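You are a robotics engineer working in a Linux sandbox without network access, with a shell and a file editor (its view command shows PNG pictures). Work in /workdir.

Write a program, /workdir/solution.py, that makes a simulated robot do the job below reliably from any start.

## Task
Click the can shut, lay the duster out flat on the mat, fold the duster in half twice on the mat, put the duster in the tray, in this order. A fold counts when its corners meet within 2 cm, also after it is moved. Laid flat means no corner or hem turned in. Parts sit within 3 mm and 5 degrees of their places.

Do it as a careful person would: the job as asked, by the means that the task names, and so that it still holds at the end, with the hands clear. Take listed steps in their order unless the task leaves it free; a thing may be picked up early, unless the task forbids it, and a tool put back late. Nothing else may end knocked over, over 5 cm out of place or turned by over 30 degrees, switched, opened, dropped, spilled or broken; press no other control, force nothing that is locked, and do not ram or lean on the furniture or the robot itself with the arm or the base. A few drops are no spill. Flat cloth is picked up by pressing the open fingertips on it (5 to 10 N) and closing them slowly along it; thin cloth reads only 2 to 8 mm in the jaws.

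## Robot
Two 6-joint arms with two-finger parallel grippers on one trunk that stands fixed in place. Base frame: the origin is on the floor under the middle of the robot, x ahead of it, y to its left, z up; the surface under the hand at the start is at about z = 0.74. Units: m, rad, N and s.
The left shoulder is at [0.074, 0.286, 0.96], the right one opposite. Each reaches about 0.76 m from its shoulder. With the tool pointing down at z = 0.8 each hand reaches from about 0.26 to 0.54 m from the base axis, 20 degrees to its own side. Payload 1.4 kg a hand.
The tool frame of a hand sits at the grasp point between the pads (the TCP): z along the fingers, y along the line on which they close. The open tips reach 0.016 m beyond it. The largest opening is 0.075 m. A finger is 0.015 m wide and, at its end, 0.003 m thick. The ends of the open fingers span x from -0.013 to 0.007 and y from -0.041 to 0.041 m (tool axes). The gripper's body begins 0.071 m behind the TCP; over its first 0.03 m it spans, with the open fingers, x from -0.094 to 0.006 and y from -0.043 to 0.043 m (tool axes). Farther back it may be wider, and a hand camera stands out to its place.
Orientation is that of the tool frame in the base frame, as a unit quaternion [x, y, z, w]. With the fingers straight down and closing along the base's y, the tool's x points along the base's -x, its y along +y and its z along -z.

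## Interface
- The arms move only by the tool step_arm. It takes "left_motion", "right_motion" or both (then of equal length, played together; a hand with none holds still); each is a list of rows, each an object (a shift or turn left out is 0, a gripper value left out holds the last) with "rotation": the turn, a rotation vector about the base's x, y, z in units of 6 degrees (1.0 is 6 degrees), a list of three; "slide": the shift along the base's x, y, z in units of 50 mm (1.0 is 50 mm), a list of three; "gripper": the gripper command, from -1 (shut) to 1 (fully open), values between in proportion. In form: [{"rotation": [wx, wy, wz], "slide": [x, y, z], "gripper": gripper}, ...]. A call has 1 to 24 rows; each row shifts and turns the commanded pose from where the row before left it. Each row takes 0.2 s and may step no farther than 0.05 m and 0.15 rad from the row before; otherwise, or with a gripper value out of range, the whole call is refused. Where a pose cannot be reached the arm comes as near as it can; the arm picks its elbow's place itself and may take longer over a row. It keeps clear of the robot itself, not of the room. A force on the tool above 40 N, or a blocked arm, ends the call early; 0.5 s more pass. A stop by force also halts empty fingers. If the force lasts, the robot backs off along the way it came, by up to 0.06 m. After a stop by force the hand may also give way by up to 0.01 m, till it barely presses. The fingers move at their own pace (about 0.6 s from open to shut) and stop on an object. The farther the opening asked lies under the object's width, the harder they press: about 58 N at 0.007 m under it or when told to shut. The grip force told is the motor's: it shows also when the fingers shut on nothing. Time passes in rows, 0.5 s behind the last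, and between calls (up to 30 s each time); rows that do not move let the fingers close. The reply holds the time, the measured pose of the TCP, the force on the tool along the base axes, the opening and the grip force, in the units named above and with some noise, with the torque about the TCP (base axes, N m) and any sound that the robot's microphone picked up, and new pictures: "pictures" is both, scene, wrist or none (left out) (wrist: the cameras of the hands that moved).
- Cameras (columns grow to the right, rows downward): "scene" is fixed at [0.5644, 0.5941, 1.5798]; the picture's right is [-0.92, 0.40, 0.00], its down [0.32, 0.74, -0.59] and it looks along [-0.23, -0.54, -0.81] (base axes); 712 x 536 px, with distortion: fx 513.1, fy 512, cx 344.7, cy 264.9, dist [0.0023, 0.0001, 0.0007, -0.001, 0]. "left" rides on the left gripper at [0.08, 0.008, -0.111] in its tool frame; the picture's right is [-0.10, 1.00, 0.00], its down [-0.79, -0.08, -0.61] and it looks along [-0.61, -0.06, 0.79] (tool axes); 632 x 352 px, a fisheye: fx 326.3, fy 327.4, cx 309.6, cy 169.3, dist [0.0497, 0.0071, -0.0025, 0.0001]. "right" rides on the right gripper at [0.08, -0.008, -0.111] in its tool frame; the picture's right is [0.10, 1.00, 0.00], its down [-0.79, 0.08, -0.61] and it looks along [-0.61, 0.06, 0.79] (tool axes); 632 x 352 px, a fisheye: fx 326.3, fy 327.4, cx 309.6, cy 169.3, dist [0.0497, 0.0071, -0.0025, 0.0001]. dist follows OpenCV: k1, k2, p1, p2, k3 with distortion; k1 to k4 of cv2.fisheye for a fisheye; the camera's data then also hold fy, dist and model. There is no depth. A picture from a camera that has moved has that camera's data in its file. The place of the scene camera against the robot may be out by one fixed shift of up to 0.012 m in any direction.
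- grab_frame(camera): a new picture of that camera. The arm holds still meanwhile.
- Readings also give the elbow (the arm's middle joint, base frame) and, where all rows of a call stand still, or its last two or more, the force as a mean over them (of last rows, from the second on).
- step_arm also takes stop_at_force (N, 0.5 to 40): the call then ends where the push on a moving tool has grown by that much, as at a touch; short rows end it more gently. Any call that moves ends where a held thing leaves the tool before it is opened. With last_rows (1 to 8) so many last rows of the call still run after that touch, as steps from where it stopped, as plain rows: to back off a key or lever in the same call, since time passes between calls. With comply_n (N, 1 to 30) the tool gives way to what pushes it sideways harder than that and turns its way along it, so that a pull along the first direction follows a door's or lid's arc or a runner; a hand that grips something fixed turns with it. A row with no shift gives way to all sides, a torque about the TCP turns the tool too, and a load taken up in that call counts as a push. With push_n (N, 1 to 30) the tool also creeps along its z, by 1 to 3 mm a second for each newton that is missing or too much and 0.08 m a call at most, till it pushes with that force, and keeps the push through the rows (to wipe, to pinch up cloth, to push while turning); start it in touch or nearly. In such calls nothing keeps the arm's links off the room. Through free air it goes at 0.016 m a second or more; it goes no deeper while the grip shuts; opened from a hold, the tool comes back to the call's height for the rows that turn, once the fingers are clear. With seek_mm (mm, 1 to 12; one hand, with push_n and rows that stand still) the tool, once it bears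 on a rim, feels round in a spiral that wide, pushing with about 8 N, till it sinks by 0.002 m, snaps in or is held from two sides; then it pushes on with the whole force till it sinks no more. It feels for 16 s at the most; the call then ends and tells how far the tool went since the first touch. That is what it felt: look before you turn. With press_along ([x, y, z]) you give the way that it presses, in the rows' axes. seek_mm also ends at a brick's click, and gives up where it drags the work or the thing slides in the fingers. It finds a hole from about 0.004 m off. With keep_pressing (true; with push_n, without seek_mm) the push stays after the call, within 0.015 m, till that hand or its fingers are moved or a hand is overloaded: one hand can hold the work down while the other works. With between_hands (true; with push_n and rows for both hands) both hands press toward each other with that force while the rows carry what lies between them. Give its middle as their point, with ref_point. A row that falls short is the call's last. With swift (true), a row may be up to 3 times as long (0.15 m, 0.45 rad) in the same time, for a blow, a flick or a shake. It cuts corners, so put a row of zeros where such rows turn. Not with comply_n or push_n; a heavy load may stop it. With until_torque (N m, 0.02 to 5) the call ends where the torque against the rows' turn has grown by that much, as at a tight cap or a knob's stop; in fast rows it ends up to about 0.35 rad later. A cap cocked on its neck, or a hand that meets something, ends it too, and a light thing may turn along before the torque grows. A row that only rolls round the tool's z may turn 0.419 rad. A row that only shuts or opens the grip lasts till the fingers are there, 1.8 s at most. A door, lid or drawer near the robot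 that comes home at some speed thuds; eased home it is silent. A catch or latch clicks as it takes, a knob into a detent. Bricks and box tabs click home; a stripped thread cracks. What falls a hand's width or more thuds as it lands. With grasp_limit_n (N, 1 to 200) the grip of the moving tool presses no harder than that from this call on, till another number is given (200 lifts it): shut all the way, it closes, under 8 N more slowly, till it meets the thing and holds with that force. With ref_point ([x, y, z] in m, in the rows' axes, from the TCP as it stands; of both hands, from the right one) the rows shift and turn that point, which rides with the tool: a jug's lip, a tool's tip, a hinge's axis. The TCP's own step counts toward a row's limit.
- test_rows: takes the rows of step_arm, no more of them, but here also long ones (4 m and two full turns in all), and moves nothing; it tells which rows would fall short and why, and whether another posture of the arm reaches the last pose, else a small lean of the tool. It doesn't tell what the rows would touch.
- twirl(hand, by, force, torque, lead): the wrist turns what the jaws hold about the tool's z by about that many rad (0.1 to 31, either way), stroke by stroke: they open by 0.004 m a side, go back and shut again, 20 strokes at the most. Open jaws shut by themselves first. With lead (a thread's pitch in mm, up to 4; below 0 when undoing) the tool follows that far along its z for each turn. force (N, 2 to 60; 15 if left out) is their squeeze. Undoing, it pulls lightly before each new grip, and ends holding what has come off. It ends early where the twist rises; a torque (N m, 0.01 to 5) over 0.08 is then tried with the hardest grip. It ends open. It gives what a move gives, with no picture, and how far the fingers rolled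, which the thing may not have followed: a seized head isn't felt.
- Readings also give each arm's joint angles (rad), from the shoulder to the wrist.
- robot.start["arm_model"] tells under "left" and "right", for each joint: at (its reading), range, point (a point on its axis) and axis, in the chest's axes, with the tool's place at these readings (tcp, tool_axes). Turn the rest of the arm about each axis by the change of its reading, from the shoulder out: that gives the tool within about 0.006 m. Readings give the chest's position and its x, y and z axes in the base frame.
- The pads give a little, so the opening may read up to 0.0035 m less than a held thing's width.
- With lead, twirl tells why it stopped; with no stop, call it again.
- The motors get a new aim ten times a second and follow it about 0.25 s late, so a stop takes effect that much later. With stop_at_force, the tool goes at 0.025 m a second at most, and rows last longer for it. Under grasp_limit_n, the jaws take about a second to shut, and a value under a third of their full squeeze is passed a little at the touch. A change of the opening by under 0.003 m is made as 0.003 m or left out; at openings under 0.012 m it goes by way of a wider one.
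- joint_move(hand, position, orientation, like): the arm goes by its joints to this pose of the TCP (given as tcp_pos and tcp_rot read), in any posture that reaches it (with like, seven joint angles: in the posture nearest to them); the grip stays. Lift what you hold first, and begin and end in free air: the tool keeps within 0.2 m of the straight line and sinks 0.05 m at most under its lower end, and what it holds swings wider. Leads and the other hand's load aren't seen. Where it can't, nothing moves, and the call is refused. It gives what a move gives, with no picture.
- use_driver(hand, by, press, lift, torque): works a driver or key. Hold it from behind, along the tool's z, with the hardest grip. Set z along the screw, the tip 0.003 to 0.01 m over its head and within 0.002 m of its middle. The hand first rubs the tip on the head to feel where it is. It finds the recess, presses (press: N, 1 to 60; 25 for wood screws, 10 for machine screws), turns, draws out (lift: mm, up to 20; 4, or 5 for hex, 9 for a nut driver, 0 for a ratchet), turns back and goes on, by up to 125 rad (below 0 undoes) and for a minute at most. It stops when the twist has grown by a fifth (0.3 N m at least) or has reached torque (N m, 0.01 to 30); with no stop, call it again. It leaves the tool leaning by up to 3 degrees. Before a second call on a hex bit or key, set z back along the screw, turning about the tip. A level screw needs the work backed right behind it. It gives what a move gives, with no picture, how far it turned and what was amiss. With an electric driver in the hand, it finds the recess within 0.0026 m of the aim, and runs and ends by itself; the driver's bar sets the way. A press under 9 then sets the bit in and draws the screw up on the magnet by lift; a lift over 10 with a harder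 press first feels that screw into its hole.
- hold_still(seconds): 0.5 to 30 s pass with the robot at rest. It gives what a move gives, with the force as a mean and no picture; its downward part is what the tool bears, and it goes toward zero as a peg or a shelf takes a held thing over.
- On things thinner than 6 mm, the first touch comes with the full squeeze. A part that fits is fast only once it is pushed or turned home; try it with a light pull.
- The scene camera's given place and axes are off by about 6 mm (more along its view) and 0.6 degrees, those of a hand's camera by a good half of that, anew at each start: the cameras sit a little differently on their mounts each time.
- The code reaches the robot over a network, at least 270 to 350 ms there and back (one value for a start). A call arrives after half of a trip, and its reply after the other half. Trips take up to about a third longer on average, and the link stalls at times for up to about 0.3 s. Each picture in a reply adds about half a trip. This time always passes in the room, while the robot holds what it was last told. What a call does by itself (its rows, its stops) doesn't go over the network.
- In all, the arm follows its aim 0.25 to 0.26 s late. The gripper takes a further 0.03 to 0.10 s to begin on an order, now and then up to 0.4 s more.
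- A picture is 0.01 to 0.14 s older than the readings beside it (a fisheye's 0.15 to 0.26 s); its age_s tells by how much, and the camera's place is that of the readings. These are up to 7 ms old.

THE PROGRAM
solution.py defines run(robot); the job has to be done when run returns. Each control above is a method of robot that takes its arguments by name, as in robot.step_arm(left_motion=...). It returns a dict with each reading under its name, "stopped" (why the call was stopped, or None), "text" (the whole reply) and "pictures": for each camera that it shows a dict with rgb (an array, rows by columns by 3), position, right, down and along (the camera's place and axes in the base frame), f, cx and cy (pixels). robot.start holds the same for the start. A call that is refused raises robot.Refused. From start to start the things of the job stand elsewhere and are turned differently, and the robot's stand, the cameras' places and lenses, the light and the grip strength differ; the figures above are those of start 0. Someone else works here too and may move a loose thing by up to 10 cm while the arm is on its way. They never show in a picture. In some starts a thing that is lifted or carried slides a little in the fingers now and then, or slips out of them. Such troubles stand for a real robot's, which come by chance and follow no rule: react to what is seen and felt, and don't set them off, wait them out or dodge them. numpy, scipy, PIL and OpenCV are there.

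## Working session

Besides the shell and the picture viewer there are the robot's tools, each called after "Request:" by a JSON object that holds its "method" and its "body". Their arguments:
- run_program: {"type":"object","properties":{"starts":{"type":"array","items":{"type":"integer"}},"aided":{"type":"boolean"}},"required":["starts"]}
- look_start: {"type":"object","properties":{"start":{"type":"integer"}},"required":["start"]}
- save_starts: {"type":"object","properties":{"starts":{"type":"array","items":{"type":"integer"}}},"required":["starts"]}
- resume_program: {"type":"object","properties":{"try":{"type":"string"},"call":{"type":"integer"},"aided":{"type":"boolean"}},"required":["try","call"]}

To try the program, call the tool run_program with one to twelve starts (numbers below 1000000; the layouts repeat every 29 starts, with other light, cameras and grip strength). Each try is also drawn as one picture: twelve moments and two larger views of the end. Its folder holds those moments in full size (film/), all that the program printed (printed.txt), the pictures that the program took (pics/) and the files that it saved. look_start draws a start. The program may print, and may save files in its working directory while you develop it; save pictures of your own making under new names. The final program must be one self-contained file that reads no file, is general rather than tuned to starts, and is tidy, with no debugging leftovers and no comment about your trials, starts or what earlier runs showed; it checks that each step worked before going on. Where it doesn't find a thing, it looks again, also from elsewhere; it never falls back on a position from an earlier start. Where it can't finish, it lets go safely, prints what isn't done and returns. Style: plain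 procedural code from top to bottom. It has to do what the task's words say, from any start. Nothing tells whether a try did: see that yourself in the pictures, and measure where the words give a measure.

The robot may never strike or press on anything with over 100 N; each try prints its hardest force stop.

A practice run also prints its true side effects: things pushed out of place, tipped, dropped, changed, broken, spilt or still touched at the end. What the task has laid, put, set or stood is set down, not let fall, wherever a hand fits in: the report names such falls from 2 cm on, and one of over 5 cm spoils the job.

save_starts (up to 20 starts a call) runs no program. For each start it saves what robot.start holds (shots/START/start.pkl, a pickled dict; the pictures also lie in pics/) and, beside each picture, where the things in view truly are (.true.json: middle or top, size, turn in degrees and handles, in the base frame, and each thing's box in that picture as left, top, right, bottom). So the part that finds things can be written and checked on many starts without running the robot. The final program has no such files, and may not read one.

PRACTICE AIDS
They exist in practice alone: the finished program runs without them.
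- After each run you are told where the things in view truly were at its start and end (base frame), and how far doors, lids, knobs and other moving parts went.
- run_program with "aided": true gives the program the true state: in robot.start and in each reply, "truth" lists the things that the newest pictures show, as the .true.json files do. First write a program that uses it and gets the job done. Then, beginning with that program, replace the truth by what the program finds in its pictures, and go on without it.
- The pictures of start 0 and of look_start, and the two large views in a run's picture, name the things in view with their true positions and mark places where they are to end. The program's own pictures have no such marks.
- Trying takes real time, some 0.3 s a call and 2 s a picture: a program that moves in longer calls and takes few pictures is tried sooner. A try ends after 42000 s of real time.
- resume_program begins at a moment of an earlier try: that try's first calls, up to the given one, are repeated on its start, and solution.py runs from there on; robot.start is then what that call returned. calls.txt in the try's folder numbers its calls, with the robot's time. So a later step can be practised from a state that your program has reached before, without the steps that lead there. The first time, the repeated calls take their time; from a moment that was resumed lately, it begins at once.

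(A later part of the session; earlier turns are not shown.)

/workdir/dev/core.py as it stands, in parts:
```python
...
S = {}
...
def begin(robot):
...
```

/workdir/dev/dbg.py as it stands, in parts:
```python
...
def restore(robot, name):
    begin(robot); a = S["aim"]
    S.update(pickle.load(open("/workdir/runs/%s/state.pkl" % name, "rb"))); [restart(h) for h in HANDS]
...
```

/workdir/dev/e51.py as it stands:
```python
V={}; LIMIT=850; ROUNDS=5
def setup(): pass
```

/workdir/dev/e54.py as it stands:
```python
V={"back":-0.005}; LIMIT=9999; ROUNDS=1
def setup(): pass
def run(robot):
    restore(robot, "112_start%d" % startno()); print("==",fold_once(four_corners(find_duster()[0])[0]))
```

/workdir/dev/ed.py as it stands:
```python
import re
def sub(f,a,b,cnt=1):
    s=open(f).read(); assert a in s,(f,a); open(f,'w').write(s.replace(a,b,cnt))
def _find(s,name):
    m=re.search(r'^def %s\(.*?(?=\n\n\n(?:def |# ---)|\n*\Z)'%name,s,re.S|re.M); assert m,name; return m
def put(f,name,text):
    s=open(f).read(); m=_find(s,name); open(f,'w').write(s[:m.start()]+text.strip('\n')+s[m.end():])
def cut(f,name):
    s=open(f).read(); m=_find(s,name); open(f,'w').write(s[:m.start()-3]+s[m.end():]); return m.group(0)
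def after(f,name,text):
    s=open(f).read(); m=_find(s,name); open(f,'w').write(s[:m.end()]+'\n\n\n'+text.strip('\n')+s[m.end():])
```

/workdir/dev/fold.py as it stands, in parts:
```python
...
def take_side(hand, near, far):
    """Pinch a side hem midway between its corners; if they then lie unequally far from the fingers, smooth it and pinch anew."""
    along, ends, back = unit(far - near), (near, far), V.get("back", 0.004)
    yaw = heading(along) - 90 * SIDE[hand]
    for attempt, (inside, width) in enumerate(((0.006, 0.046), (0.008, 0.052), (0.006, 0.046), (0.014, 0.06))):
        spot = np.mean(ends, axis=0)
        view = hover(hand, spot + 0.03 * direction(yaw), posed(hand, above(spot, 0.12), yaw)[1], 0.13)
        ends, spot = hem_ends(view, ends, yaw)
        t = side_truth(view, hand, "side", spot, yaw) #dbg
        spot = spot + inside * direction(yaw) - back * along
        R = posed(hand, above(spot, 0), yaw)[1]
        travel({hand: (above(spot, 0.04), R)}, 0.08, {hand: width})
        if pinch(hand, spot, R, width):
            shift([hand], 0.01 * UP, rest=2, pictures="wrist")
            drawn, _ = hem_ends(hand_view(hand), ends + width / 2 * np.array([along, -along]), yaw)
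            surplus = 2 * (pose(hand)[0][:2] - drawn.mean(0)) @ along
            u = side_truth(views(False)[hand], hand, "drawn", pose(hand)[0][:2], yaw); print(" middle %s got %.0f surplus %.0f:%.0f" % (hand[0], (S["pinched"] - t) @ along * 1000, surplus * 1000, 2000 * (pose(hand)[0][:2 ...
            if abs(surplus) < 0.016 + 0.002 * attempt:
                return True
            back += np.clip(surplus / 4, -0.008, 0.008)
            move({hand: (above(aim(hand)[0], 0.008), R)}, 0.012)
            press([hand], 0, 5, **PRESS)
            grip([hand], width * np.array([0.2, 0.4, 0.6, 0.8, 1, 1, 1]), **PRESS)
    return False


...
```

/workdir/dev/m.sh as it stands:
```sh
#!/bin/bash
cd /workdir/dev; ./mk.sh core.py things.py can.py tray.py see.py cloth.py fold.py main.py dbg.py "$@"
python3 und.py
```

```bash
cd /workdir/dev; r=$(ls -d ../runs/* | tail -1); echo $r; cat $r/notes.txt; cat > ww.py <<'E'
import cv2,glob,numpy as np,sys,os
I=[]
for f in sorted(glob.glob('/workdir/runs/%s*/w*%s*.jpg'%(sys.argv[1],sys.argv[2]))):
    im=cv2.resize(cv2.imread(f),(420,234),interpolation=cv2.INTER_AREA); cv2.putText(im,f.split('start')[1][:-4],(2,11),0,.4,(255,0,255),1); I.append(im)
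while len(I)%3: I.append(0*I[0])
cv2.imwrite('/workdir/tmp/a.png',np.vstack([np.hstack(I[i:i+3]) for i in range(0,len(I),3)]))
E
python3 ww.py $(basename $r) drawn
```

```text
../runs/113_start70cat: ../runs/113_start70/notes.txt: No such file or directory
Traceback (most recent call last):
  File "/workdir/dev/ww.py", line 6, in <module>
    cv2.imwrite('/workdir/tmp/a.png',np.vstack([np.hstack(I[i:i+3]) for i in range(0,len(I),3)]))
                                     ~~~~~~~~~^^^^^^^^^^^^^^^^^^^^^^^^^^^^^^^^^^^^^^^^^^^^^^^^^^
ValueError: need at least one array to concatenate
```

View /workdir/tmp/a.png

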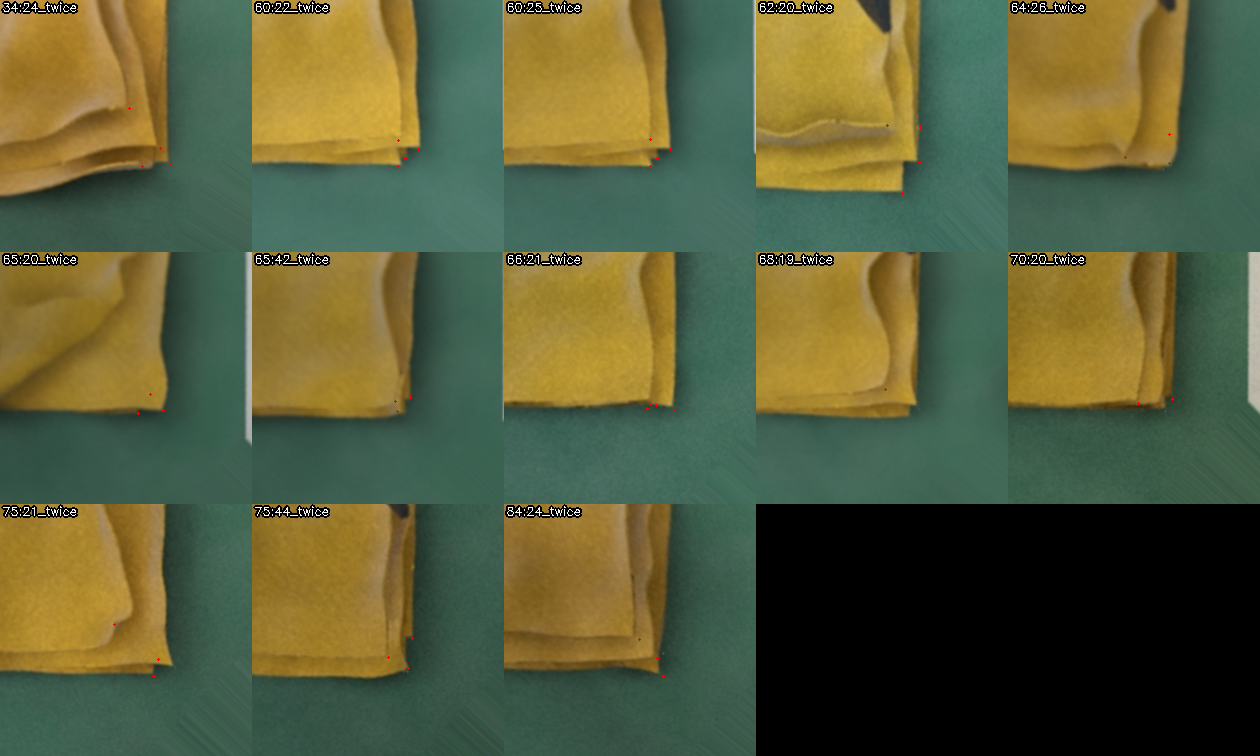

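```bash
cd /workdir/dev; python3 - <<'E'
exec(open('ed.py').read())
sub('dbg.py','    begin(robot); a = S["aim"]','    robot.start["pictures"] = robot.grab_frame(camera="scene")["pictures"]; begin(robot); a = S["aim"]')
E
./m.sh e54.py
```

```text
dups ['play', 'fold_once', 'run', 'report', 'pairs']
shadow cloth in layer_gap
undefined run {'refusal'}
```

Request:
{"method": "resume_program", "body": {"try": "112_start70", "call": 126, "aided": true}}

```text
start 70: the program ran to its end; ended at 370 s after 43 calls; force stops 0; side effects: none; picture: runs/114_start70/film.png
truly, at the start (base frame, m): wax can middle [0.394, -0.357, 0.759], turned -124.0 degrees; wax can lid middle [0.324, -0.249, 0.746], turned -170.0 degrees; duster middle [0.512, -0.221, 0.758], its own corners [[0.452, -0.207, 0.741], [0.44, -0.294, 0.755], [0.557, -0.184, 0.743], [0.491, -0.111, 0.744]], 25% lying open; mat top [0.46, 0.005, 0.74], turned -90.0 degrees; tray top [0.453, 0.266, 0.744], turned -116.0 degrees; crayon middle [0.372, -0.461, 0.748], turned -20.0 degrees; tray middle [0.453, 0.266, 0.755], turned -116.0 degrees
truly, at the end (base frame, m): wax can middle [0.393, -0.356, 0.759], turned -123.0 degrees; wax can lid middle [0.393, -0.356, 0.777], turned -158.0 degrees; duster middle [0.404, 0.005, 0.743], its own corners [[0.334, 0.154, 0.741], [0.333, -0.143, 0.748], [0.338, -0.142, 0.742], [0.34, 0.154, 0.741]], 52% lying open; mat top [0.46, 0.005, 0.74], turned -90.0 degrees; tray top [0.461, 0.325, 0.744], turned -91.0 degrees; tray middle [0.461, 0.325, 0.755], turned -91.0 degrees; crayon middle [0.372, -0.461, 0.748], turned -20.0 degrees
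```

```bash
cd /workdir/dev; r=$(ls -d ../runs/* | tail -1); echo $r; cat $r/notes.txt; python3 ww.py $(basename $r) drawn
```

```text
../runs/114_start70
 ends [(93, 1), (91, 1)]
 pinch right take_side w 46 roll 0.0/-0.2 lean -0 off -0 -1 z 0.6 up 19 o 2.2
 ends [(97, 1), (90, 1)]
 middle r got 8 surplus 1:1
 ends [(97, 2), (91, 2)]
 pinch left take_side w 46 roll 0.0/0.1 lean -0 off -0 -0 z -0.4 up 18 o 2.2
 ends [(96, 2), (91, 2)]
 middle l got 5 surplus 1:0
#5 released 0.52 [[342, -146, 2], [337, -147, 8], [340, 150, 1], [346, 150, 1]]
#6 oncel 0.52 [[342, -146, 2], [337, -147, 8], [340, 150, 1], [346, 150, 1]]
 gap 5 e0
#7 oncer 0.52 [[342, -146, 2], [337, -147, 8], [340, 150, 1], [346, 150, 1]]
 gap 2 e0
== True
```

```bash
cd /workdir/dev; sed -i 's/"back":-0.005/"back":-0.012/' e54.py; sed -i 's/V.get("back", 0.004)/V.get("back", 0.003)/; s/            back += np.clip(surplus \/ 4, -0.008, 0.008)/            back = 0.003 + np.clip(surplus \/ 6, -0.005, 0.005)/' fold.py; ./m.sh e54.py
```

```text
dups ['play', 'fold_once', 'run', 'report', 'pairs']
shadow cloth in layer_gap
undefined run {'refusal'}
```

Request:
{"method": "resume_program", "body": {"try": "112_start70", "call": 126, "aided": true}}

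```text
start 70: the program ran to its end; ended at 464 s after 90 calls; force stops 0; side effects: none; picture: runs/115_start70/film.png
truly, at the start (base frame, m): wax can middle [0.394, -0.357, 0.759], turned -124.0 degrees; wax can lid middle [0.324, -0.249, 0.746], turned -170.0 degrees; duster middle [0.512, -0.221, 0.758], its own corners [[0.452, -0.207, 0.741], [0.44, -0.294, 0.755], [0.557, -0.184, 0.743], [0.491, -0.111, 0.744]], 25% lying open; mat top [0.46, 0.005, 0.74], turned -90.0 degrees; tray top [0.453, 0.266, 0.744], turned -116.0 degrees; crayon middle [0.372, -0.461, 0.748], turned -20.0 degrees; tray middle [0.453, 0.266, 0.755], turned -116.0 degrees
truly, at the end (base frame, m): wax can middle [0.393, -0.356, 0.759], turned -123.0 degrees; wax can lid middle [0.393, -0.356, 0.777], turned -158.0 degrees; duster middle [0.437, -0.006, 0.744], its own corners [[0.358, 0.136, 0.741], [0.391, -0.158, 0.75], [0.379, -0.156, 0.741], [0.368, 0.14, 0.741]], 47% lying open; mat top [0.46, 0.005, 0.74], turned -90.0 degrees; tray top [0.461, 0.325, 0.744], turned -91.0 degrees; tray middle [0.461, 0.325, 0.755], turned -91.0 degrees; crayon middle [0.372, -0.461, 0.748], turned -20.0 degrees
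```

```bash
cd /workdir/dev; r=$(ls -d ../runs/* | tail -1); echo $r; cat $r/notes.txt; python3 ww.py $(basename $r) drawn
```

```text
../runs/115_start70
 ends [(93, 1), (92, 1)]
 pinch right take_side w 46 roll 0.0/0.4 lean -0 off 0 1 z -0.1 up 22 o 2.2
 ends [(95, 0), (89, 2)]
 middle r got 14 surplus 35:34
 ends [(94, 1), (90, 1)]
 pinch right take_side w 52 roll 0.0/0.1 lean -0 off 1 1 z 0.3 up 18 o 8.1
 ends [(93, 0), (89, 2)]
 middle r got -8 surplus -11:-14
 ends [(96, 1), (91, 2)]
 pinch left take_side w 46 roll 0.0/0.6 lean -0 off -2 2 z -0.4 up 21 o 2.2
 ends [(96, 2), (89, 2)]
 middle l got 17 surplus 28:28
 ends [(95, 1), (92, 2)]
 pinch left take_side w 52 roll 0.0/-0.1 lean -0 off -0 -0 z -0.3 up 22 o 7.4
 ends [(93, 2), (89, 2)]
 middle l got -6 surplus -18:-18
 ends [(92, 1), (93, 1)]
 pinch left take_side w 46 roll 0.0/0.5 lean -0 off -1 2 z 0.0 up 16 o 3.3
 ends [(90, 2), (89, 2)]
 middle l got 5 surplus -1:-1
#11 released 0.41 [[387, -161, 1], [392, -160, 13], [364, 132, 1], [374, 137, 1]]
#12 oncel 0.47 [[383, -160, 1], [395, -163, 10], [364, 132, 1], [374, 136, 1]]
 gap 11 e0
#13 oncer 0.47 [[383, -160, 1], [395, -162, 10], [364, 132, 1], [374, 136, 1]]
 gap 9 e0
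== True
```

```bash
cd /workdir/dev; ls; wc -l core.py things.py can.py tray.py see.py cloth.py fold.py main.py dbg.py e51.py; cat m.sh mk.sh
```

```text
b2.py
base.py
both.py
callat.sh
can.py
cloth.py
cloth_old.py
core.py
crop.py
dbg.py
e1.py
e10.py
e11.py
e12.py
e13.py
e14.py
e15.py
e16.py
e17.py
e18.py
e19.py
e2.py
e20.py
e21.py
e22.py
e23.py
e24.py
e25.py
e26.py
e27.py
e28.py
e29.py
e3.py
e30.py
e31.py
e32.py
e33.py
e34.py
e35.py
e36.py
e37.py
e38.py
e39.py
e4.py
e40.py
e41.py
e42.py
e43.py
e44.py
e45.py
e46.py
e47.py
e48.py
e49.py
e5.py
e50.py
e51.py
e52.py
e53.py
e54.py
e6.py
e7.py
e8.py
e9.py
ed.py
ed1.py
ed2.py
ed3.py
ed4.py
f1.py
f2.py
first.py
fl.py
flats.py
fold.py
fold_mid.py
fold_old.py
fold_two.py
hangs.py
held.py
high.py
hyst.py
hyst2.py
laid.py
last.py
m.sh
main.py
misses.py
mk.sh
msk.py
n.sh
off.py
old
ov.py
pick.py
pk.py
pp.py
queue.txt
rel.py
rl.py
see.py
sh.py
sheet.py
some.py
st.py
t1.py
t10.py
t11.py
t12.py
t13.py
t14.py
t2.py
t3.py
t4.py
t5.py
t6.py
t7.py
t8.py
t9.py
things.py
tops.py
tray.py
typ.py
und.py
v.py
v074
v080
v083
v090
v100
v107
vis0.py
wf.py
ww.py
x.py
  629 core.py
  110 things.py
  143 can.py
   67 tray.py
  146 see.py
  430 cloth.py
  210 fold.py
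   69 main.py
   94 dbg.py
    2 e51.py
 1900 total
#!/bin/bash
cd /workdir/dev; ./mk.sh core.py things.py can.py tray.py see.py cloth.py fold.py main.py dbg.py "$@"
python3 und.py
#!/bin/bash
cd /workdir/dev; cat "$@" > ../solution.py; python3 - <<'P'
import ast,builtins,collections
src=open('/workdir/solution.py').read(); t=ast.parse(src)
c=collections.Counter(n.name for n in t.body if isinstance(n,ast.FunctionDef))
print('dups',[k for k,v in c.items() if v>1])
g={}; exec(src,g)
import symtable
def walk(s):
    for y in s.get_symbols():
        if y.is_global() and y.is_referenced() and y.get_name() not in g and not hasattr(builtins,y.get_name()): print('undefined',y.get_name(),'in',s.get_name())
        if s.get_type()=='function' and y.is_local() and y.get_name() in c: print('shadow',y.get_name(),'in',s.get_name())
    for k in s.get_children(): walk(k)
walk(symtable.symtable(src,'s','exec'))
P
```

```bash
cd /workdir/dev; cat fold.py main.py e51.py dbg.py
```

```text
# ---------------------------------------------------------------- folding

MEET = 0.0185


def hem_ends(view, ends, yaw):
    """A hem's two corners, found near where they are expected, and the place on the hem midway between them."""
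    middle = np.mean(ends, axis=0)
    parts = duster_borders(view, middle, 0.19)
    found = [outermost(parts, heading(tip - middle - HEM / 2 * direction(yaw)), tip, 0.035) for tip in ends]
    print(" ends", [c and (round(c["angle"]), round(c["blunt"] * 1000)) for c in found]) #dbg
    ends = np.array([corner["tip"] if corner else tip for corner, tip in zip(found, ends)])
    middle = ends.mean(0)
    hem = outermost(parts, yaw + 180, middle, 0.02)
    return ends, middle + ((hem["point"] - middle) @ direction(yaw) if hem else 0) * direction(yaw)


def take_side(hand, near, far):
    """Pinch a side hem midway between its corners; if they then lie unequally far from the fingers, smooth it and pinch anew."""
    along, ends, back = unit(far - near), (near, far), V.get("back", 0.003)
    yaw = heading(along) - 90 * SIDE[hand]
    for attempt, (inside, width) in enumerate(((0.006, 0.046), (0.008, 0.052), (0.006, 0.046), (0.014, 0.06))):
        spot = np.mean(ends, axis=0)
        view = hover(hand, spot + 0.03 * direction(yaw), posed(hand, above(spot, 0.12), yaw)[1], 0.13)
        ends, spot = hem_ends(view, ends, yaw)
        t = side_truth(view, hand, "side", spot, yaw) #dbg
        spot = spot + inside * direction(yaw) - back * along
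        R = posed(hand, above(spot, 0), yaw)[1]
        travel({hand: (above(spot, 0.04), R)}, 0.08, {hand: width})
        if pinch(hand, spot, R, width):
            shift([hand], 0.01 * UP, rest=2, pictures="wrist")
            drawn, _ = hem_ends(hand_view(hand), ends + width / 2 * np.array([along, -along]), yaw)
            surplus = 2 * (pose(hand)[0][:2] - drawn.mean(0)) @ along
            u = side_truth(views(False)[hand], hand, "drawn", pose(hand)[0][:2], yaw); print(" middle %s got %.0f surplus %.0f:%.0f" % (hand[0], (S["pinched"] - t) @ along * 1000, surplus * 1000, 2000 * (pose(hand)[0][:2] - u) @ along)) #dbg
            if abs(surplus) < 0.016 + 0.002 * attempt:
                return True
            back = 0.003 + np.clip(surplus / 6, -0.005, 0.005)
            move({hand: (above(aim(hand)[0], 0.008), R)}, 0.012)
            press([hand], 0, 5, **PRESS)
            grip([hand], width * np.array([0.2, 0.4, 0.6, 0.8, 1, 1, 1]), **PRESS)
    return False


def check_corner(hand, corner, inward, level):
    """Look closely at a folded corner; gives its tip and how far apart its layers end."""
    spot = corner + 0.03 * direction(inward)
    view = hover(hand, spot, posed(hand, above(spot, 0.08), inward)[1], 0.075)
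    keep_view(view, hand, sys._getframe(1).f_code.co_name, *layer_gap(view, corner, inward, level), inward, level) #dbg
    return layer_gap(view, corner, inward, level)


def corners_meet(four):
    """Whether the duster's own four corners meet on the mat; one that is rolled back gets two strokes and a second look."""
    inward = heading(four[2]["tip"] - four[0]["tip"])
    corner, gap = check_corner("right", four[0]["tip"], inward, 0.007)
    if gap > MEET:
        park(["right"])
        for back in (0.05, 0.012):
            iron("left", corner + back * direction(inward), inward + 180)
        park(["left"])
        gap = check_corner("right", corner, inward, 0.007)[1]
    return gap < MEET


def fold_once(four):
    """Lift the duster by the middles of its side hems till its halves hang together, and draw them flat onto the mat."""
    if not (take_side("right", four[0]["tip"], four[1]["tip"]) and take_side("left", four[3]["tip"], four[2]["tip"])):
        return False
    span = min(length((pose("left")[0] - pose("right")[0])[:2]), HEM - 0.016) - 0.003
    start = np.array([max(0.305, S["mat"][0] - 0.145), S["mat"][1]])
    sweep(between_hands(), 0, span, [(0.0, 0.06), (0.0, 0.2)], 90)
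    sweep(start, 0, span, [(-0.05, 0.2)], 90)
    sweep(start, 0, span, [(-0.045, 0.165), (0.015, 0.115), (0.095, 0.045), (0.15, 0.012)], 90)
    release(HANDS)
    pairs("released") #dbg
    four, _ = four_corners(find_duster()[0])
    return bool(four) and max(check_corner(hand, four[k]["tip"], -45 * SIDE[hand], 0.003)[1] for hand, k in (("left", 3), ("right", 0))) < MEET


def find_strip():
    """The middles of the right and left ends of the duster, if it lies folded once on the mat."""
    border, sure = find_duster()
    four, sides = four_corners(border)
    print("strip? %.3f" % area_of(border), sides, four and [(round(c["angle"]), round(c["blunt"] * 1000)) for c in four]); pairs(" truly") #dbg
    if not (0.44 < area_of(border) < 0.54 and sides[::2].min() > 0.265 and np.abs(sides[1::2] - HEM / 2 + 0.006).max() < 0.02 and beyond_mat(border) < 0.01):
        return None
    return (four[0]["tip"] + four[1]["tip"]) / 2, (four[2]["tip"] + four[3]["tip"]) / 2


def find_end(spot, inward, yaw):
    """Look at an end of the folded duster from above; gives its right and left corners, seen from outside, or None."""
    view = hover("left", spot - 0.035 * direction(yaw), posed("left", above(spot, 0.1), yaw)[1], 0.13, OPEN)
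    ends = []
    for side in (-1, 1):
        near = spot + side * HEM / 4 * direction(inward + 90)
        tips = [c["tip"] for c in corners_in(view, spot, 0.14, 0.004) if abs(wrap(c["inward"] - inward + 45 * side)) < 30
                and 55 < c["angle"] < 125 and max(c["hems"]) > 0.02 and length(c["tip"] - near) < 0.03]
        ends.append(min(tips, key=lambda tip: tip @ direction(inward - 45 * side), default=near))
    print(" end", ends) #dbg
    return ends


def scoop(hand, spot, yaw, step, width, push):
    """One finger pins the layers down; the other slides along the mat and pushes their edges up into a ridge against it."""
    way = direction(yaw - 90)
    middle = spot + (width / 2 - 0.006) * way
    upright = posed(hand, above(middle, 0), yaw, most=40)[1]

    def astride(gap):
        return tilted(upright, way, np.degrees(step / max(gap + 0.003, 0.025)) + 1.1)

    travel({hand: (above(middle - 0.006 * way, 0.046), astride(width))}, 0.06, {hand: width})
    if not (lower(hand, above(middle, 0.011), astride(width)) and press([hand], width, 7, **push)):
        return False
    film(hand, "r%.1f" % np.degrees(pose(hand)[1][2, 1])); trace = ["slid %.0f" % (length(middle - pose(hand)[0][:2]) * 1000)] #dbg
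    middle = pose(hand)[0][:2]
    S["pinched"] = middle + (width / 2 - 0.006) * way
    for gap in np.linspace(width, 0, 6)[1:]:
        ahead = middle + (width - max(gap, 0.006)) / 2 * way - pose(hand)[0][:2]
        goal = aim(hand)[0] + np.r_[ahead, 0], astride(gap) @ pose(hand)[1].T @ aim(hand)[1]
        if not play({hand: line(hand, aim(hand), goal, rows=2)}, {hand: [gap + width / 10, gap]}, **push):
            grip([hand], [opening(hand)] * 4, **push)
            trace.append("STOP") #dbg
        trace.append("%.1f/%.0f/%.0f" % (np.degrees(abs(pose(hand)[1][2, 1]) - abs(astride(gap)[2, 1])), (middle + (width - opening(hand)) / 2 * way - pose(hand)[0][:2]) @ way * 1000, S["reply"][hand + "_wrist_force"][2])) #dbg
    shut([hand], 1)
    print(" scoop", *trace, "o %.1f" % (opening(hand) * 1000)); film(hand, "o%.1f" % (opening(hand) * 1000)) #dbg
    return holding([hand])


def let_go(hand, way):
    """Open the fingers, nudge the ridge that they held over toward the hem and rise."""
    grip([hand], [0.02, 0.03, 0.03, 0.03])
    shift([hand], np.r_[0.02 * way, 0.0], 0.01)
    shift([hand], 0.05 * UP)


def lift_clear(hand, way, yaw, corner):
    """Lift what was scooped up off a corner's place; if a layer stays lying there, lay the rest back."""
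    start = pose(hand)[0][:2]
    carry(hand, start, way, yaw, [(0.025, 0.03), (0.06, 0.055)], pictures="wrist")
    _, log, seen = overhead(hand_view(hand), corner, 0.008, 0.002, 0.002)
    print(" behind %.2f seen %.2f" % (colour(log, "yellow").mean(), seen.mean())); film(hand, "lift"); pairs("lifted") #dbg
    if holding([hand]) and (colour(log, "yellow") & seen).sum() < 0.4 * seen.sum() + 3:
        return True
    carry(hand, start, way, yaw, [(0.025, 0.03), (0.0, 0.014)])
    let_go(hand, -way)
    iron(hand, start - 0.045 * way, heading(-way))
    return False


def fold_again(right, left, attempt):
    """Scoop up the strip's left end, carry it over to just short of the right end and smooth its hem out."""
    hand, face, width = "left", heading(left - right), (0.046, 0.056, 0.046)[attempt]
    (d, c), (b, a) = find_end(left, face + 180, face - 90), find_end(right, face, face - 90)
    goal = a + 0.0035 * direction(face)
    yaw, way, spot = heading(c - d), unit(goal - d), d + (0.42, 0.3, 0.5)[attempt] * (c - d)
    if not (scoop(hand, spot, yaw, 0.0019, width, dict(PRESS, push_n=12)) and lift_clear(hand, way, yaw, d + 0.025 * direction(yaw - 45))):
        return False
    start, yaw = S["pinched"], 2 * heading(way) + 180 - yaw
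    far = (d + goal - 2 * start) @ way
    carry(hand, start, way, yaw, [(0.11, 0.07), (far - 0.06, 0.055), (far - 0.015, 0.022)])
    settle({hand: (above(start + far * way, 0.014), aim(hand)[1])}, 0.002, 2)
    film(hand, "coming"); pairs("coming") #dbg
    let_go(hand, way)
    for share in (0.55, 0.18):
        iron(hand, a + share * (b - a) - 0.008 * way, heading(way))
    return True


def square_corners(border, face=0.0):
    """An outline's corners if it is that of the duster folded twice, else None."""
    print("square? %.3f" % area_of(border), np.array(cv2.minAreaRect(border.astype(np.float32))[1]) if len(border) else [0]); pairs(" truly") #dbg
    if 0.21 < area_of(border) < 0.3 and all(0.13 < side < 0.18 for side in cv2.minAreaRect(border.astype(np.float32))[1]):
        return four_corners(border, face)[0]
    return None


def stow(four, attempt):
    """Take the folded duster by its closed corner, where all layers pull alike, and draw it over the rim into the tray."""
    hand, width = "left", (0.047, 0.052, 0.047)[attempt]
    S["tray"] = search_tray() or S["tray"]
    face, spot = heading(four[2]["tip"] - four[0]["tip"]), four[2]["point"]
    view = hover(hand, spot + 0.02 * direction(face - 90), posed(hand, above(spot, 0), face - 90, most=40)[1], 0.08)
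    corner = outermost(duster_borders(view, spot, 0.1, 0.005), face, spot, 0.04)
    if corner is None or not scoop(hand, corner["point"], face - 90, 0.0024, width, dict(PRESS, push_n=9.5)):
        return False
    pairs("scooped") #dbg
    if opening(hand) < (0.0028, 0.0024, 0.0015)[attempt]:
        release([hand], 0.04)
        return False
    carry(hand, pose(hand)[0][:2], direction(face), face - 90, [(0.0, 0.03), (0.01, 0.045)])
    middle, face = S["tray"][0], wrap(S["tray"][1], 90) + 50
    carry(hand, middle, direction(face), face - 90, [(-0.15, 0.07), (-0.06, 0.09), (0.01, 0.09)])
    pairs("rim") #dbg
    if not holding([hand]):
        return False
    carry(hand, middle, direction(face), face - 90, [(0.04, 0.03), (0.058, 0.01)])
    release([hand], 0.04)
    return True


def lies_in_tray():
    """Whether the duster lies in the tray as a small square whose corners meet."""
    set_down()
    middle, turn = S["tray"]
    four = square_corners(duster_border(overlook("left", middle, 0.2), middle, 0.19, 0.01)[0], turn)
    return (four is not None and length((four[0]["tip"] + four[2]["tip"]) / 2 - middle) < 0.035
            and check_corner("left", four[0]["tip"], heading(four[2]["tip"] - four[0]["tip"]), 0.012)[1] < MEET)


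# ---------------------------------------------------------------- the job

STEPS = ("click the can shut", "lay the duster out flat", "fold the duster in half twice", "put the duster in the tray")


def fold_and_stow():
    """One go at the duster, from however it lies. The number of steps that are done is kept up to date."""
    S["done"], four = 1, lay_flat()
    mark("flat %s" % bool(four)) #dbg
    if four is None:
        return
    S["done"] = 2
    if not fold_once(four):
        return
    for attempt in range(3):
        ends = find_strip()
        mark("once") #dbg
        if ends is None or fold_again(*ends, attempt):
            break
    for attempt in range(3):
        four = square_corners(find_duster()[0])
        if four is None or not corners_meet(four):
            S["done"] = 2
            return
        S["done"], four = 3, square_corners(find_duster()[0]) or four
        mark("twice") #dbg
        if stow(four, attempt):
            mark("stowed") #dbg
            S["done"] = 4 if lies_in_tray() else 2
            return


def do_job():
    if not (survey() and close_can()):
        return
    mark("can") #dbg
    S["done"] = 1
    for _ in range(ROUNDS):
        if S["reply"]["time"] > LIMIT: return #dbg
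        slide_can()
        park()
        clear_mat()
        mark("tray") #dbg
        if "tray" in S:
            fold_and_stow()
        set_down()
        if S["done"] == len(STEPS):
            break
    if "tray_home" in S and S["done"] == len(STEPS):
        move_tray(lambda tray: S["tray_home"], np.zeros((0, 3)), 0.015)
        pairs("home") #dbg


def run(robot):
    begin(robot)
    setup() #dbg
    try:
        do_job()
    except robot.Refused as refusal:
        print("The robot refused a move:", refusal)
        for hand in HANDS:
            restart(hand)
        if S["done"] == 0 and "lid_from" in S:
            put_lid_down("right")
        set_down()
    missing = STEPS[S["done"]:]
    print("Not done: " + ", ".join(missing) + "." if missing else "The job is done.")
V={}; LIMIT=850; ROUNDS=5
def setup(): pass
import time, pickle, os
np.set_printoptions(precision=3, suppress=True, linewidth=170)
T0 = time.time()
def truth(name="duster"):
    for cam in ("scene", "right", "left"):
        g = S["robot"].grab_frame(camera=cam); r = [t for t in g["truth"] if t["name"] == name]
        if cam == "scene": LAST[:] = [g["pictures"][cam]]
        if r: return r[0]
    return {"centre": None}
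def frame():
    m = np.array([t for t in S["robot"].start["truth"] if t["name"] == "mat"][0]["top"]) if "off" not in S else None
    if m is not None: S["off"] = m
    return lambda p: np.r_[S["mat"][:2], 0] + (np.array(p) - S["off"] * [1, 1, 0]) @ rot([0, 0, S["mat"][2]]).T
def cloth(tag=""):
    t = truth(); c = frame()(t["own_corners"])
    d = [round(float(np.linalg.norm(c[i] - c[j])), 3) for i, j in [(0, 1), (1, 2), (2, 3), (3, 0), (0, 2), (1, 3)]]
    print("%.0f" % S["reply"]["time"], tag, c.round(3).tolist(), t["lies_open"], t["top_z"], d)
    return c
def show(tag, hands=HANDS):
    r = S["reply"]
    print("%.0f %s" % (r["time"], tag), *["%s p%s aim%s f%s o%.4f" % (h[0], pose(h)[0], aim(h)[0], r[h + "_wrist_force"], r[h + "_opening"]) for h in hands], (r["stopped"] or "")[24:90])
def keep():
    pickle.dump({k: v for k, v in S.items() if k not in ("robot", "reply")}, open("state.pkl", "wb"))
def restore(robot, name):
    robot.start["pictures"] = robot.grab_frame(camera="scene")["pictures"]; begin(robot); a = S["aim"]
    S.update(pickle.load(open("/workdir/runs/%s/state.pkl" % name, "rb"))); [restart(h) for h in HANDS]
def both(x,yc,w,h,yaw=25,step=0.025,least=15,**o):
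    move({hd: posed(hd,above((x,yc+w/2*SIDE[hd]),h),-yaw*SIDE[hd],least,65) for hd in HANDS},step,**o)
def note(tag):
    c = frame()(truth()["own_corners"]); 
    print("%.0f"%S["reply"]["time"], tag, (c*100).round(0).astype(int).tolist(), *["%s%s %.1f"%(h[0],(pose(h)[0]*100).round(0).astype(int).tolist(),opening(h)*1000) for h in HANDS if opening(h)<0.03])
    return c
def dists(c): return [round(length(c[i]-c[j])*100) for i,j in [(0,1),(1,2),(2,3),(3,0),(0,2),(1,3)]]
def startno(): return int(os.getcwd().split('start')[-1])
def true_corners(): return frame()(truth()['own_corners'])
def report(tag):
    t=truth(); c=frame()(t['own_corners']); print(tag,'open %.2f top %.3f'%(t['lies_open'],t['top_z']),dists(c)); return c,frame()(t['centre']),t['lies_open']
import sys
_play=play
def play(paths,widths=None,**o):
    ok=_play(paths,widths,**o); r=S['reply']; f=sys._getframe(1); names=[]
    while f and len(names)<3:
        if f.f_code.co_name not in ('move','shift','grip','<genexpr>'): names.append(f.f_code.co_name)
        f=f.f_back
    with open('log.txt','a') as out:
        print('%.0f'%r['time'],'<'.join(names[:2]),*['%s %s d%s y%.0f p%.0f r%.1f f%s o%.1f'%(h[0],np.round((pose(h)[0]-TABLE*UP)*1000).astype(int),np.round((aim(h)[0]-pose(h)[0])*1000).astype(int),heading(pose(h)[1][:,1])-90,np.degrees(np.arcsin(-pose(h)[1][2,0])),np.degrees(np.arcsin(pose(h)[1][2,1])),np.round(r[h+'_wrist_force']).astype(int),opening(h)*1000) for h in paths],'STOP '+r['stopped'][:110] if r['stopped'] else '',r.get('heard') or '',*[l[:150] for l in r['text'].split('\n') if not l.startswith(('left_','right_','left joints','right joints','time','chest','stopped','heard')) and 'picture' not in l and l.strip()],file=out)
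    return ok
def pairs(tag):
    t=truth(); c=frame()(t['own_corners']); print(tag,'open %.2f top %.3f'%(t['lies_open'],t['top_z']),((c-TABLE*UP)*1000).round().astype(int).tolist(),[round(length(c[i]-c[j])*1000) for i,j in [(0,1),(1,2),(2,3),(3,0),(0,2),(1,3)]]); return c
import builtins
def print(*a,file=None):
    if file is not None: return builtins.print(*a,file=file)
    with open('notes.txt','a') as out: builtins.print(*a,file=out)
LAST=[]; COUNT=[0]
def shot(tag):
    v=make_view('scene',S['reply'],LAST[0]); size=315; c=S['mat'][:2]+[-0.01,0.03]; g=np.linspace(0.25,-0.25,size); X,Y=np.meshgrid(c[0]+g,c[1]+g,indexing='ij')
    px=project(v,np.c_[X.ravel(),Y.ravel(),np.full(X.size,TABLE+0.003)]).reshape(size,size,2); COUNT[0]+=1
    cv2.imwrite('s%03d_%s.jpg'%(COUNT[0],tag.strip().replace(' ','_').replace('?','')),sample(v['rgb'],px)[:,:,::-1]); return COUNT[0]
def report(tag):
    t=truth(); c=frame()(t['own_corners']); print('#%d'%shot('%s %.2f'%(tag,t['lies_open'])),tag.strip(),'%.2f'%t['lies_open'],dists(c),'z',np.round((c[:,2]-TABLE)*100).astype(int)); return c
def pairs(tag):
    t=truth(); c=frame()(t['own_corners']); print('#%d'%shot(tag),tag.strip(),'%.2f'%t['lies_open'],((c-TABLE*UP)*1000).round().astype(int).tolist(),sorted(round(length(c[i]-c[j])*1000) for i,j in [(0,1),(1,2),(2,3),(3,0),(0,2),(1,3)])); return c
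def mark(tag):
    print('== %s t=%.0f'%(tag,S['reply']['time'])); keep()
def film(hand,tag):
    im=(S['reply'] if hand in S['reply'].get('pictures',{}) else S['robot'].grab_frame(camera=hand))['pictures'][hand]['rgb'][::-1,::-1,::-1]; COUNT[0]+=1; cv2.imwrite('w%03d_%s.jpg'%(COUNT[0],tag),im)
def pairs(tag):
    t=truth(); c=frame()(t['own_corners']); c=c[np.argsort(c[:,1])]
    print('#%d'%shot(tag),tag.strip(),'%.2f'%t['lies_open'],((c-TABLE*UP)*1000).round().astype(int).tolist(),[d for d in sorted(round(length(c[i]-c[j])*1000) for i,j in [(0,1),(1,2),(2,3),(3,0),(0,2),(1,3)]) if d<200][-2:]); return c
def pop_queue():
    L=open('/workdir/dev/queue.txt').read().strip().split('\n'); open('/workdir/dev/queue.txt','w').write('\n'.join(L[1:]+L[:1])); return eval(L[0])
def peek(hand, tag, tip, inward):
    v = hover(hand, tip + 0.015 * direction(inward), posed(hand, above(tip, 0.06), inward)[1], 0.06, OPEN); c = pairs(tag + hand[0])
    pickle.dump(({k: x for k, x in v.items() if k != "log"}, {k: x for k, x in S.items() if k in ("error", "tip", "mat", "white", "tray")}, c, tip, inward), open("p%03d_%s.pkl" % (COUNT[0], tag), "wb"))
DBG=[]
def keep_view(v, hand, tag, tip, gap, inward, level):
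    tag='tray' if level>0.01 else 'twice' if level>0.005 else 'once'; c = pairs(tag + hand[0]); print(' gap %.0f e%d'%(gap*1000,DBG[4] if DBG else -1))
    pickle.dump(({k: x for k, x in v.items() if k != "log"}, {k: x for k, x in S.items() if k in ("error", "tip", "mat", "white", "tray")}, c, tip, inward), open("p%03d_%s.pkl" % (COUNT[0], tag), "wb"))
_fold_once=fold_once
def fold_once(four):
    c=true_corners(); S['roles']=[int(np.argmin(np.linalg.norm(c[:,:2]-four[k]['point'],axis=1))) for k in (1,0,3,2)]; return _fold_once(four)
def pairs(tag):
    t=truth(); c=frame()(t['own_corners']); c=c[S.get('roles',np.argsort(c[:,2]))]
    print('#%d'%shot(tag),tag.strip(),'%.2f'%t['lies_open'],((c-TABLE*UP)*1000).round().astype(int).tolist()); return c
def closeup(hand, c, tag):
    spot=c["point"]+0.02*direction(c["inward"]); yaw=heading(spot-shoulder(hand)[:2]); yaw+=np.clip(wrap(c["inward"]-yaw),-60,60)
    v=hover(hand, spot+0.02*direction(yaw), posed(hand, above(spot,0.08), yaw)[1], 0.07); t=true_corners(); k=np.argmin(np.linalg.norm(t[:,:2]-c["point"],axis=1))
    im=v["rgb"][...,::-1].copy(); u,w=project(v,t[k])[0]; cv2.circle(im,(int(u),int(w)),2,(0,0,255),-1); u,w=project(v,above(spot,0))[0]
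    COUNT[0]+=1; cv2.imwrite("s%03d_%s.jpg"%(COUNT[0],tag),cv2.resize(cv2.getRectSubPix(im,(200,200),(float(u),float(w)))[::-1,::-1],(315,315)))
    print("#%d"%COUNT[0],tag,((t[k]-TABLE*UP)*1000).round(),"diag %.0f"%(length(t[k]-t[k-2])*1000))
def side_truth(v, hand, tag, tip, inward):
    c=true_corners()[S["roles"]]; c=c[:2] if hand=="right" else c[2:]; COUNT[0]+=1
    pickle.dump(({k: x for k, x in v.items() if k != "log"}, {k: x for k, x in S.items() if k in ("error", "tip", "mat", "white", "tray")}, c, tip, inward), open("p%03d_%s.pkl" % (COUNT[0], tag), "wb"))
    cv2.imwrite('w%03d_%s.jpg'%(COUNT[0],tag),v['rgb'][::-1,::-1,::-1]); return c.mean(0)[:2]
```

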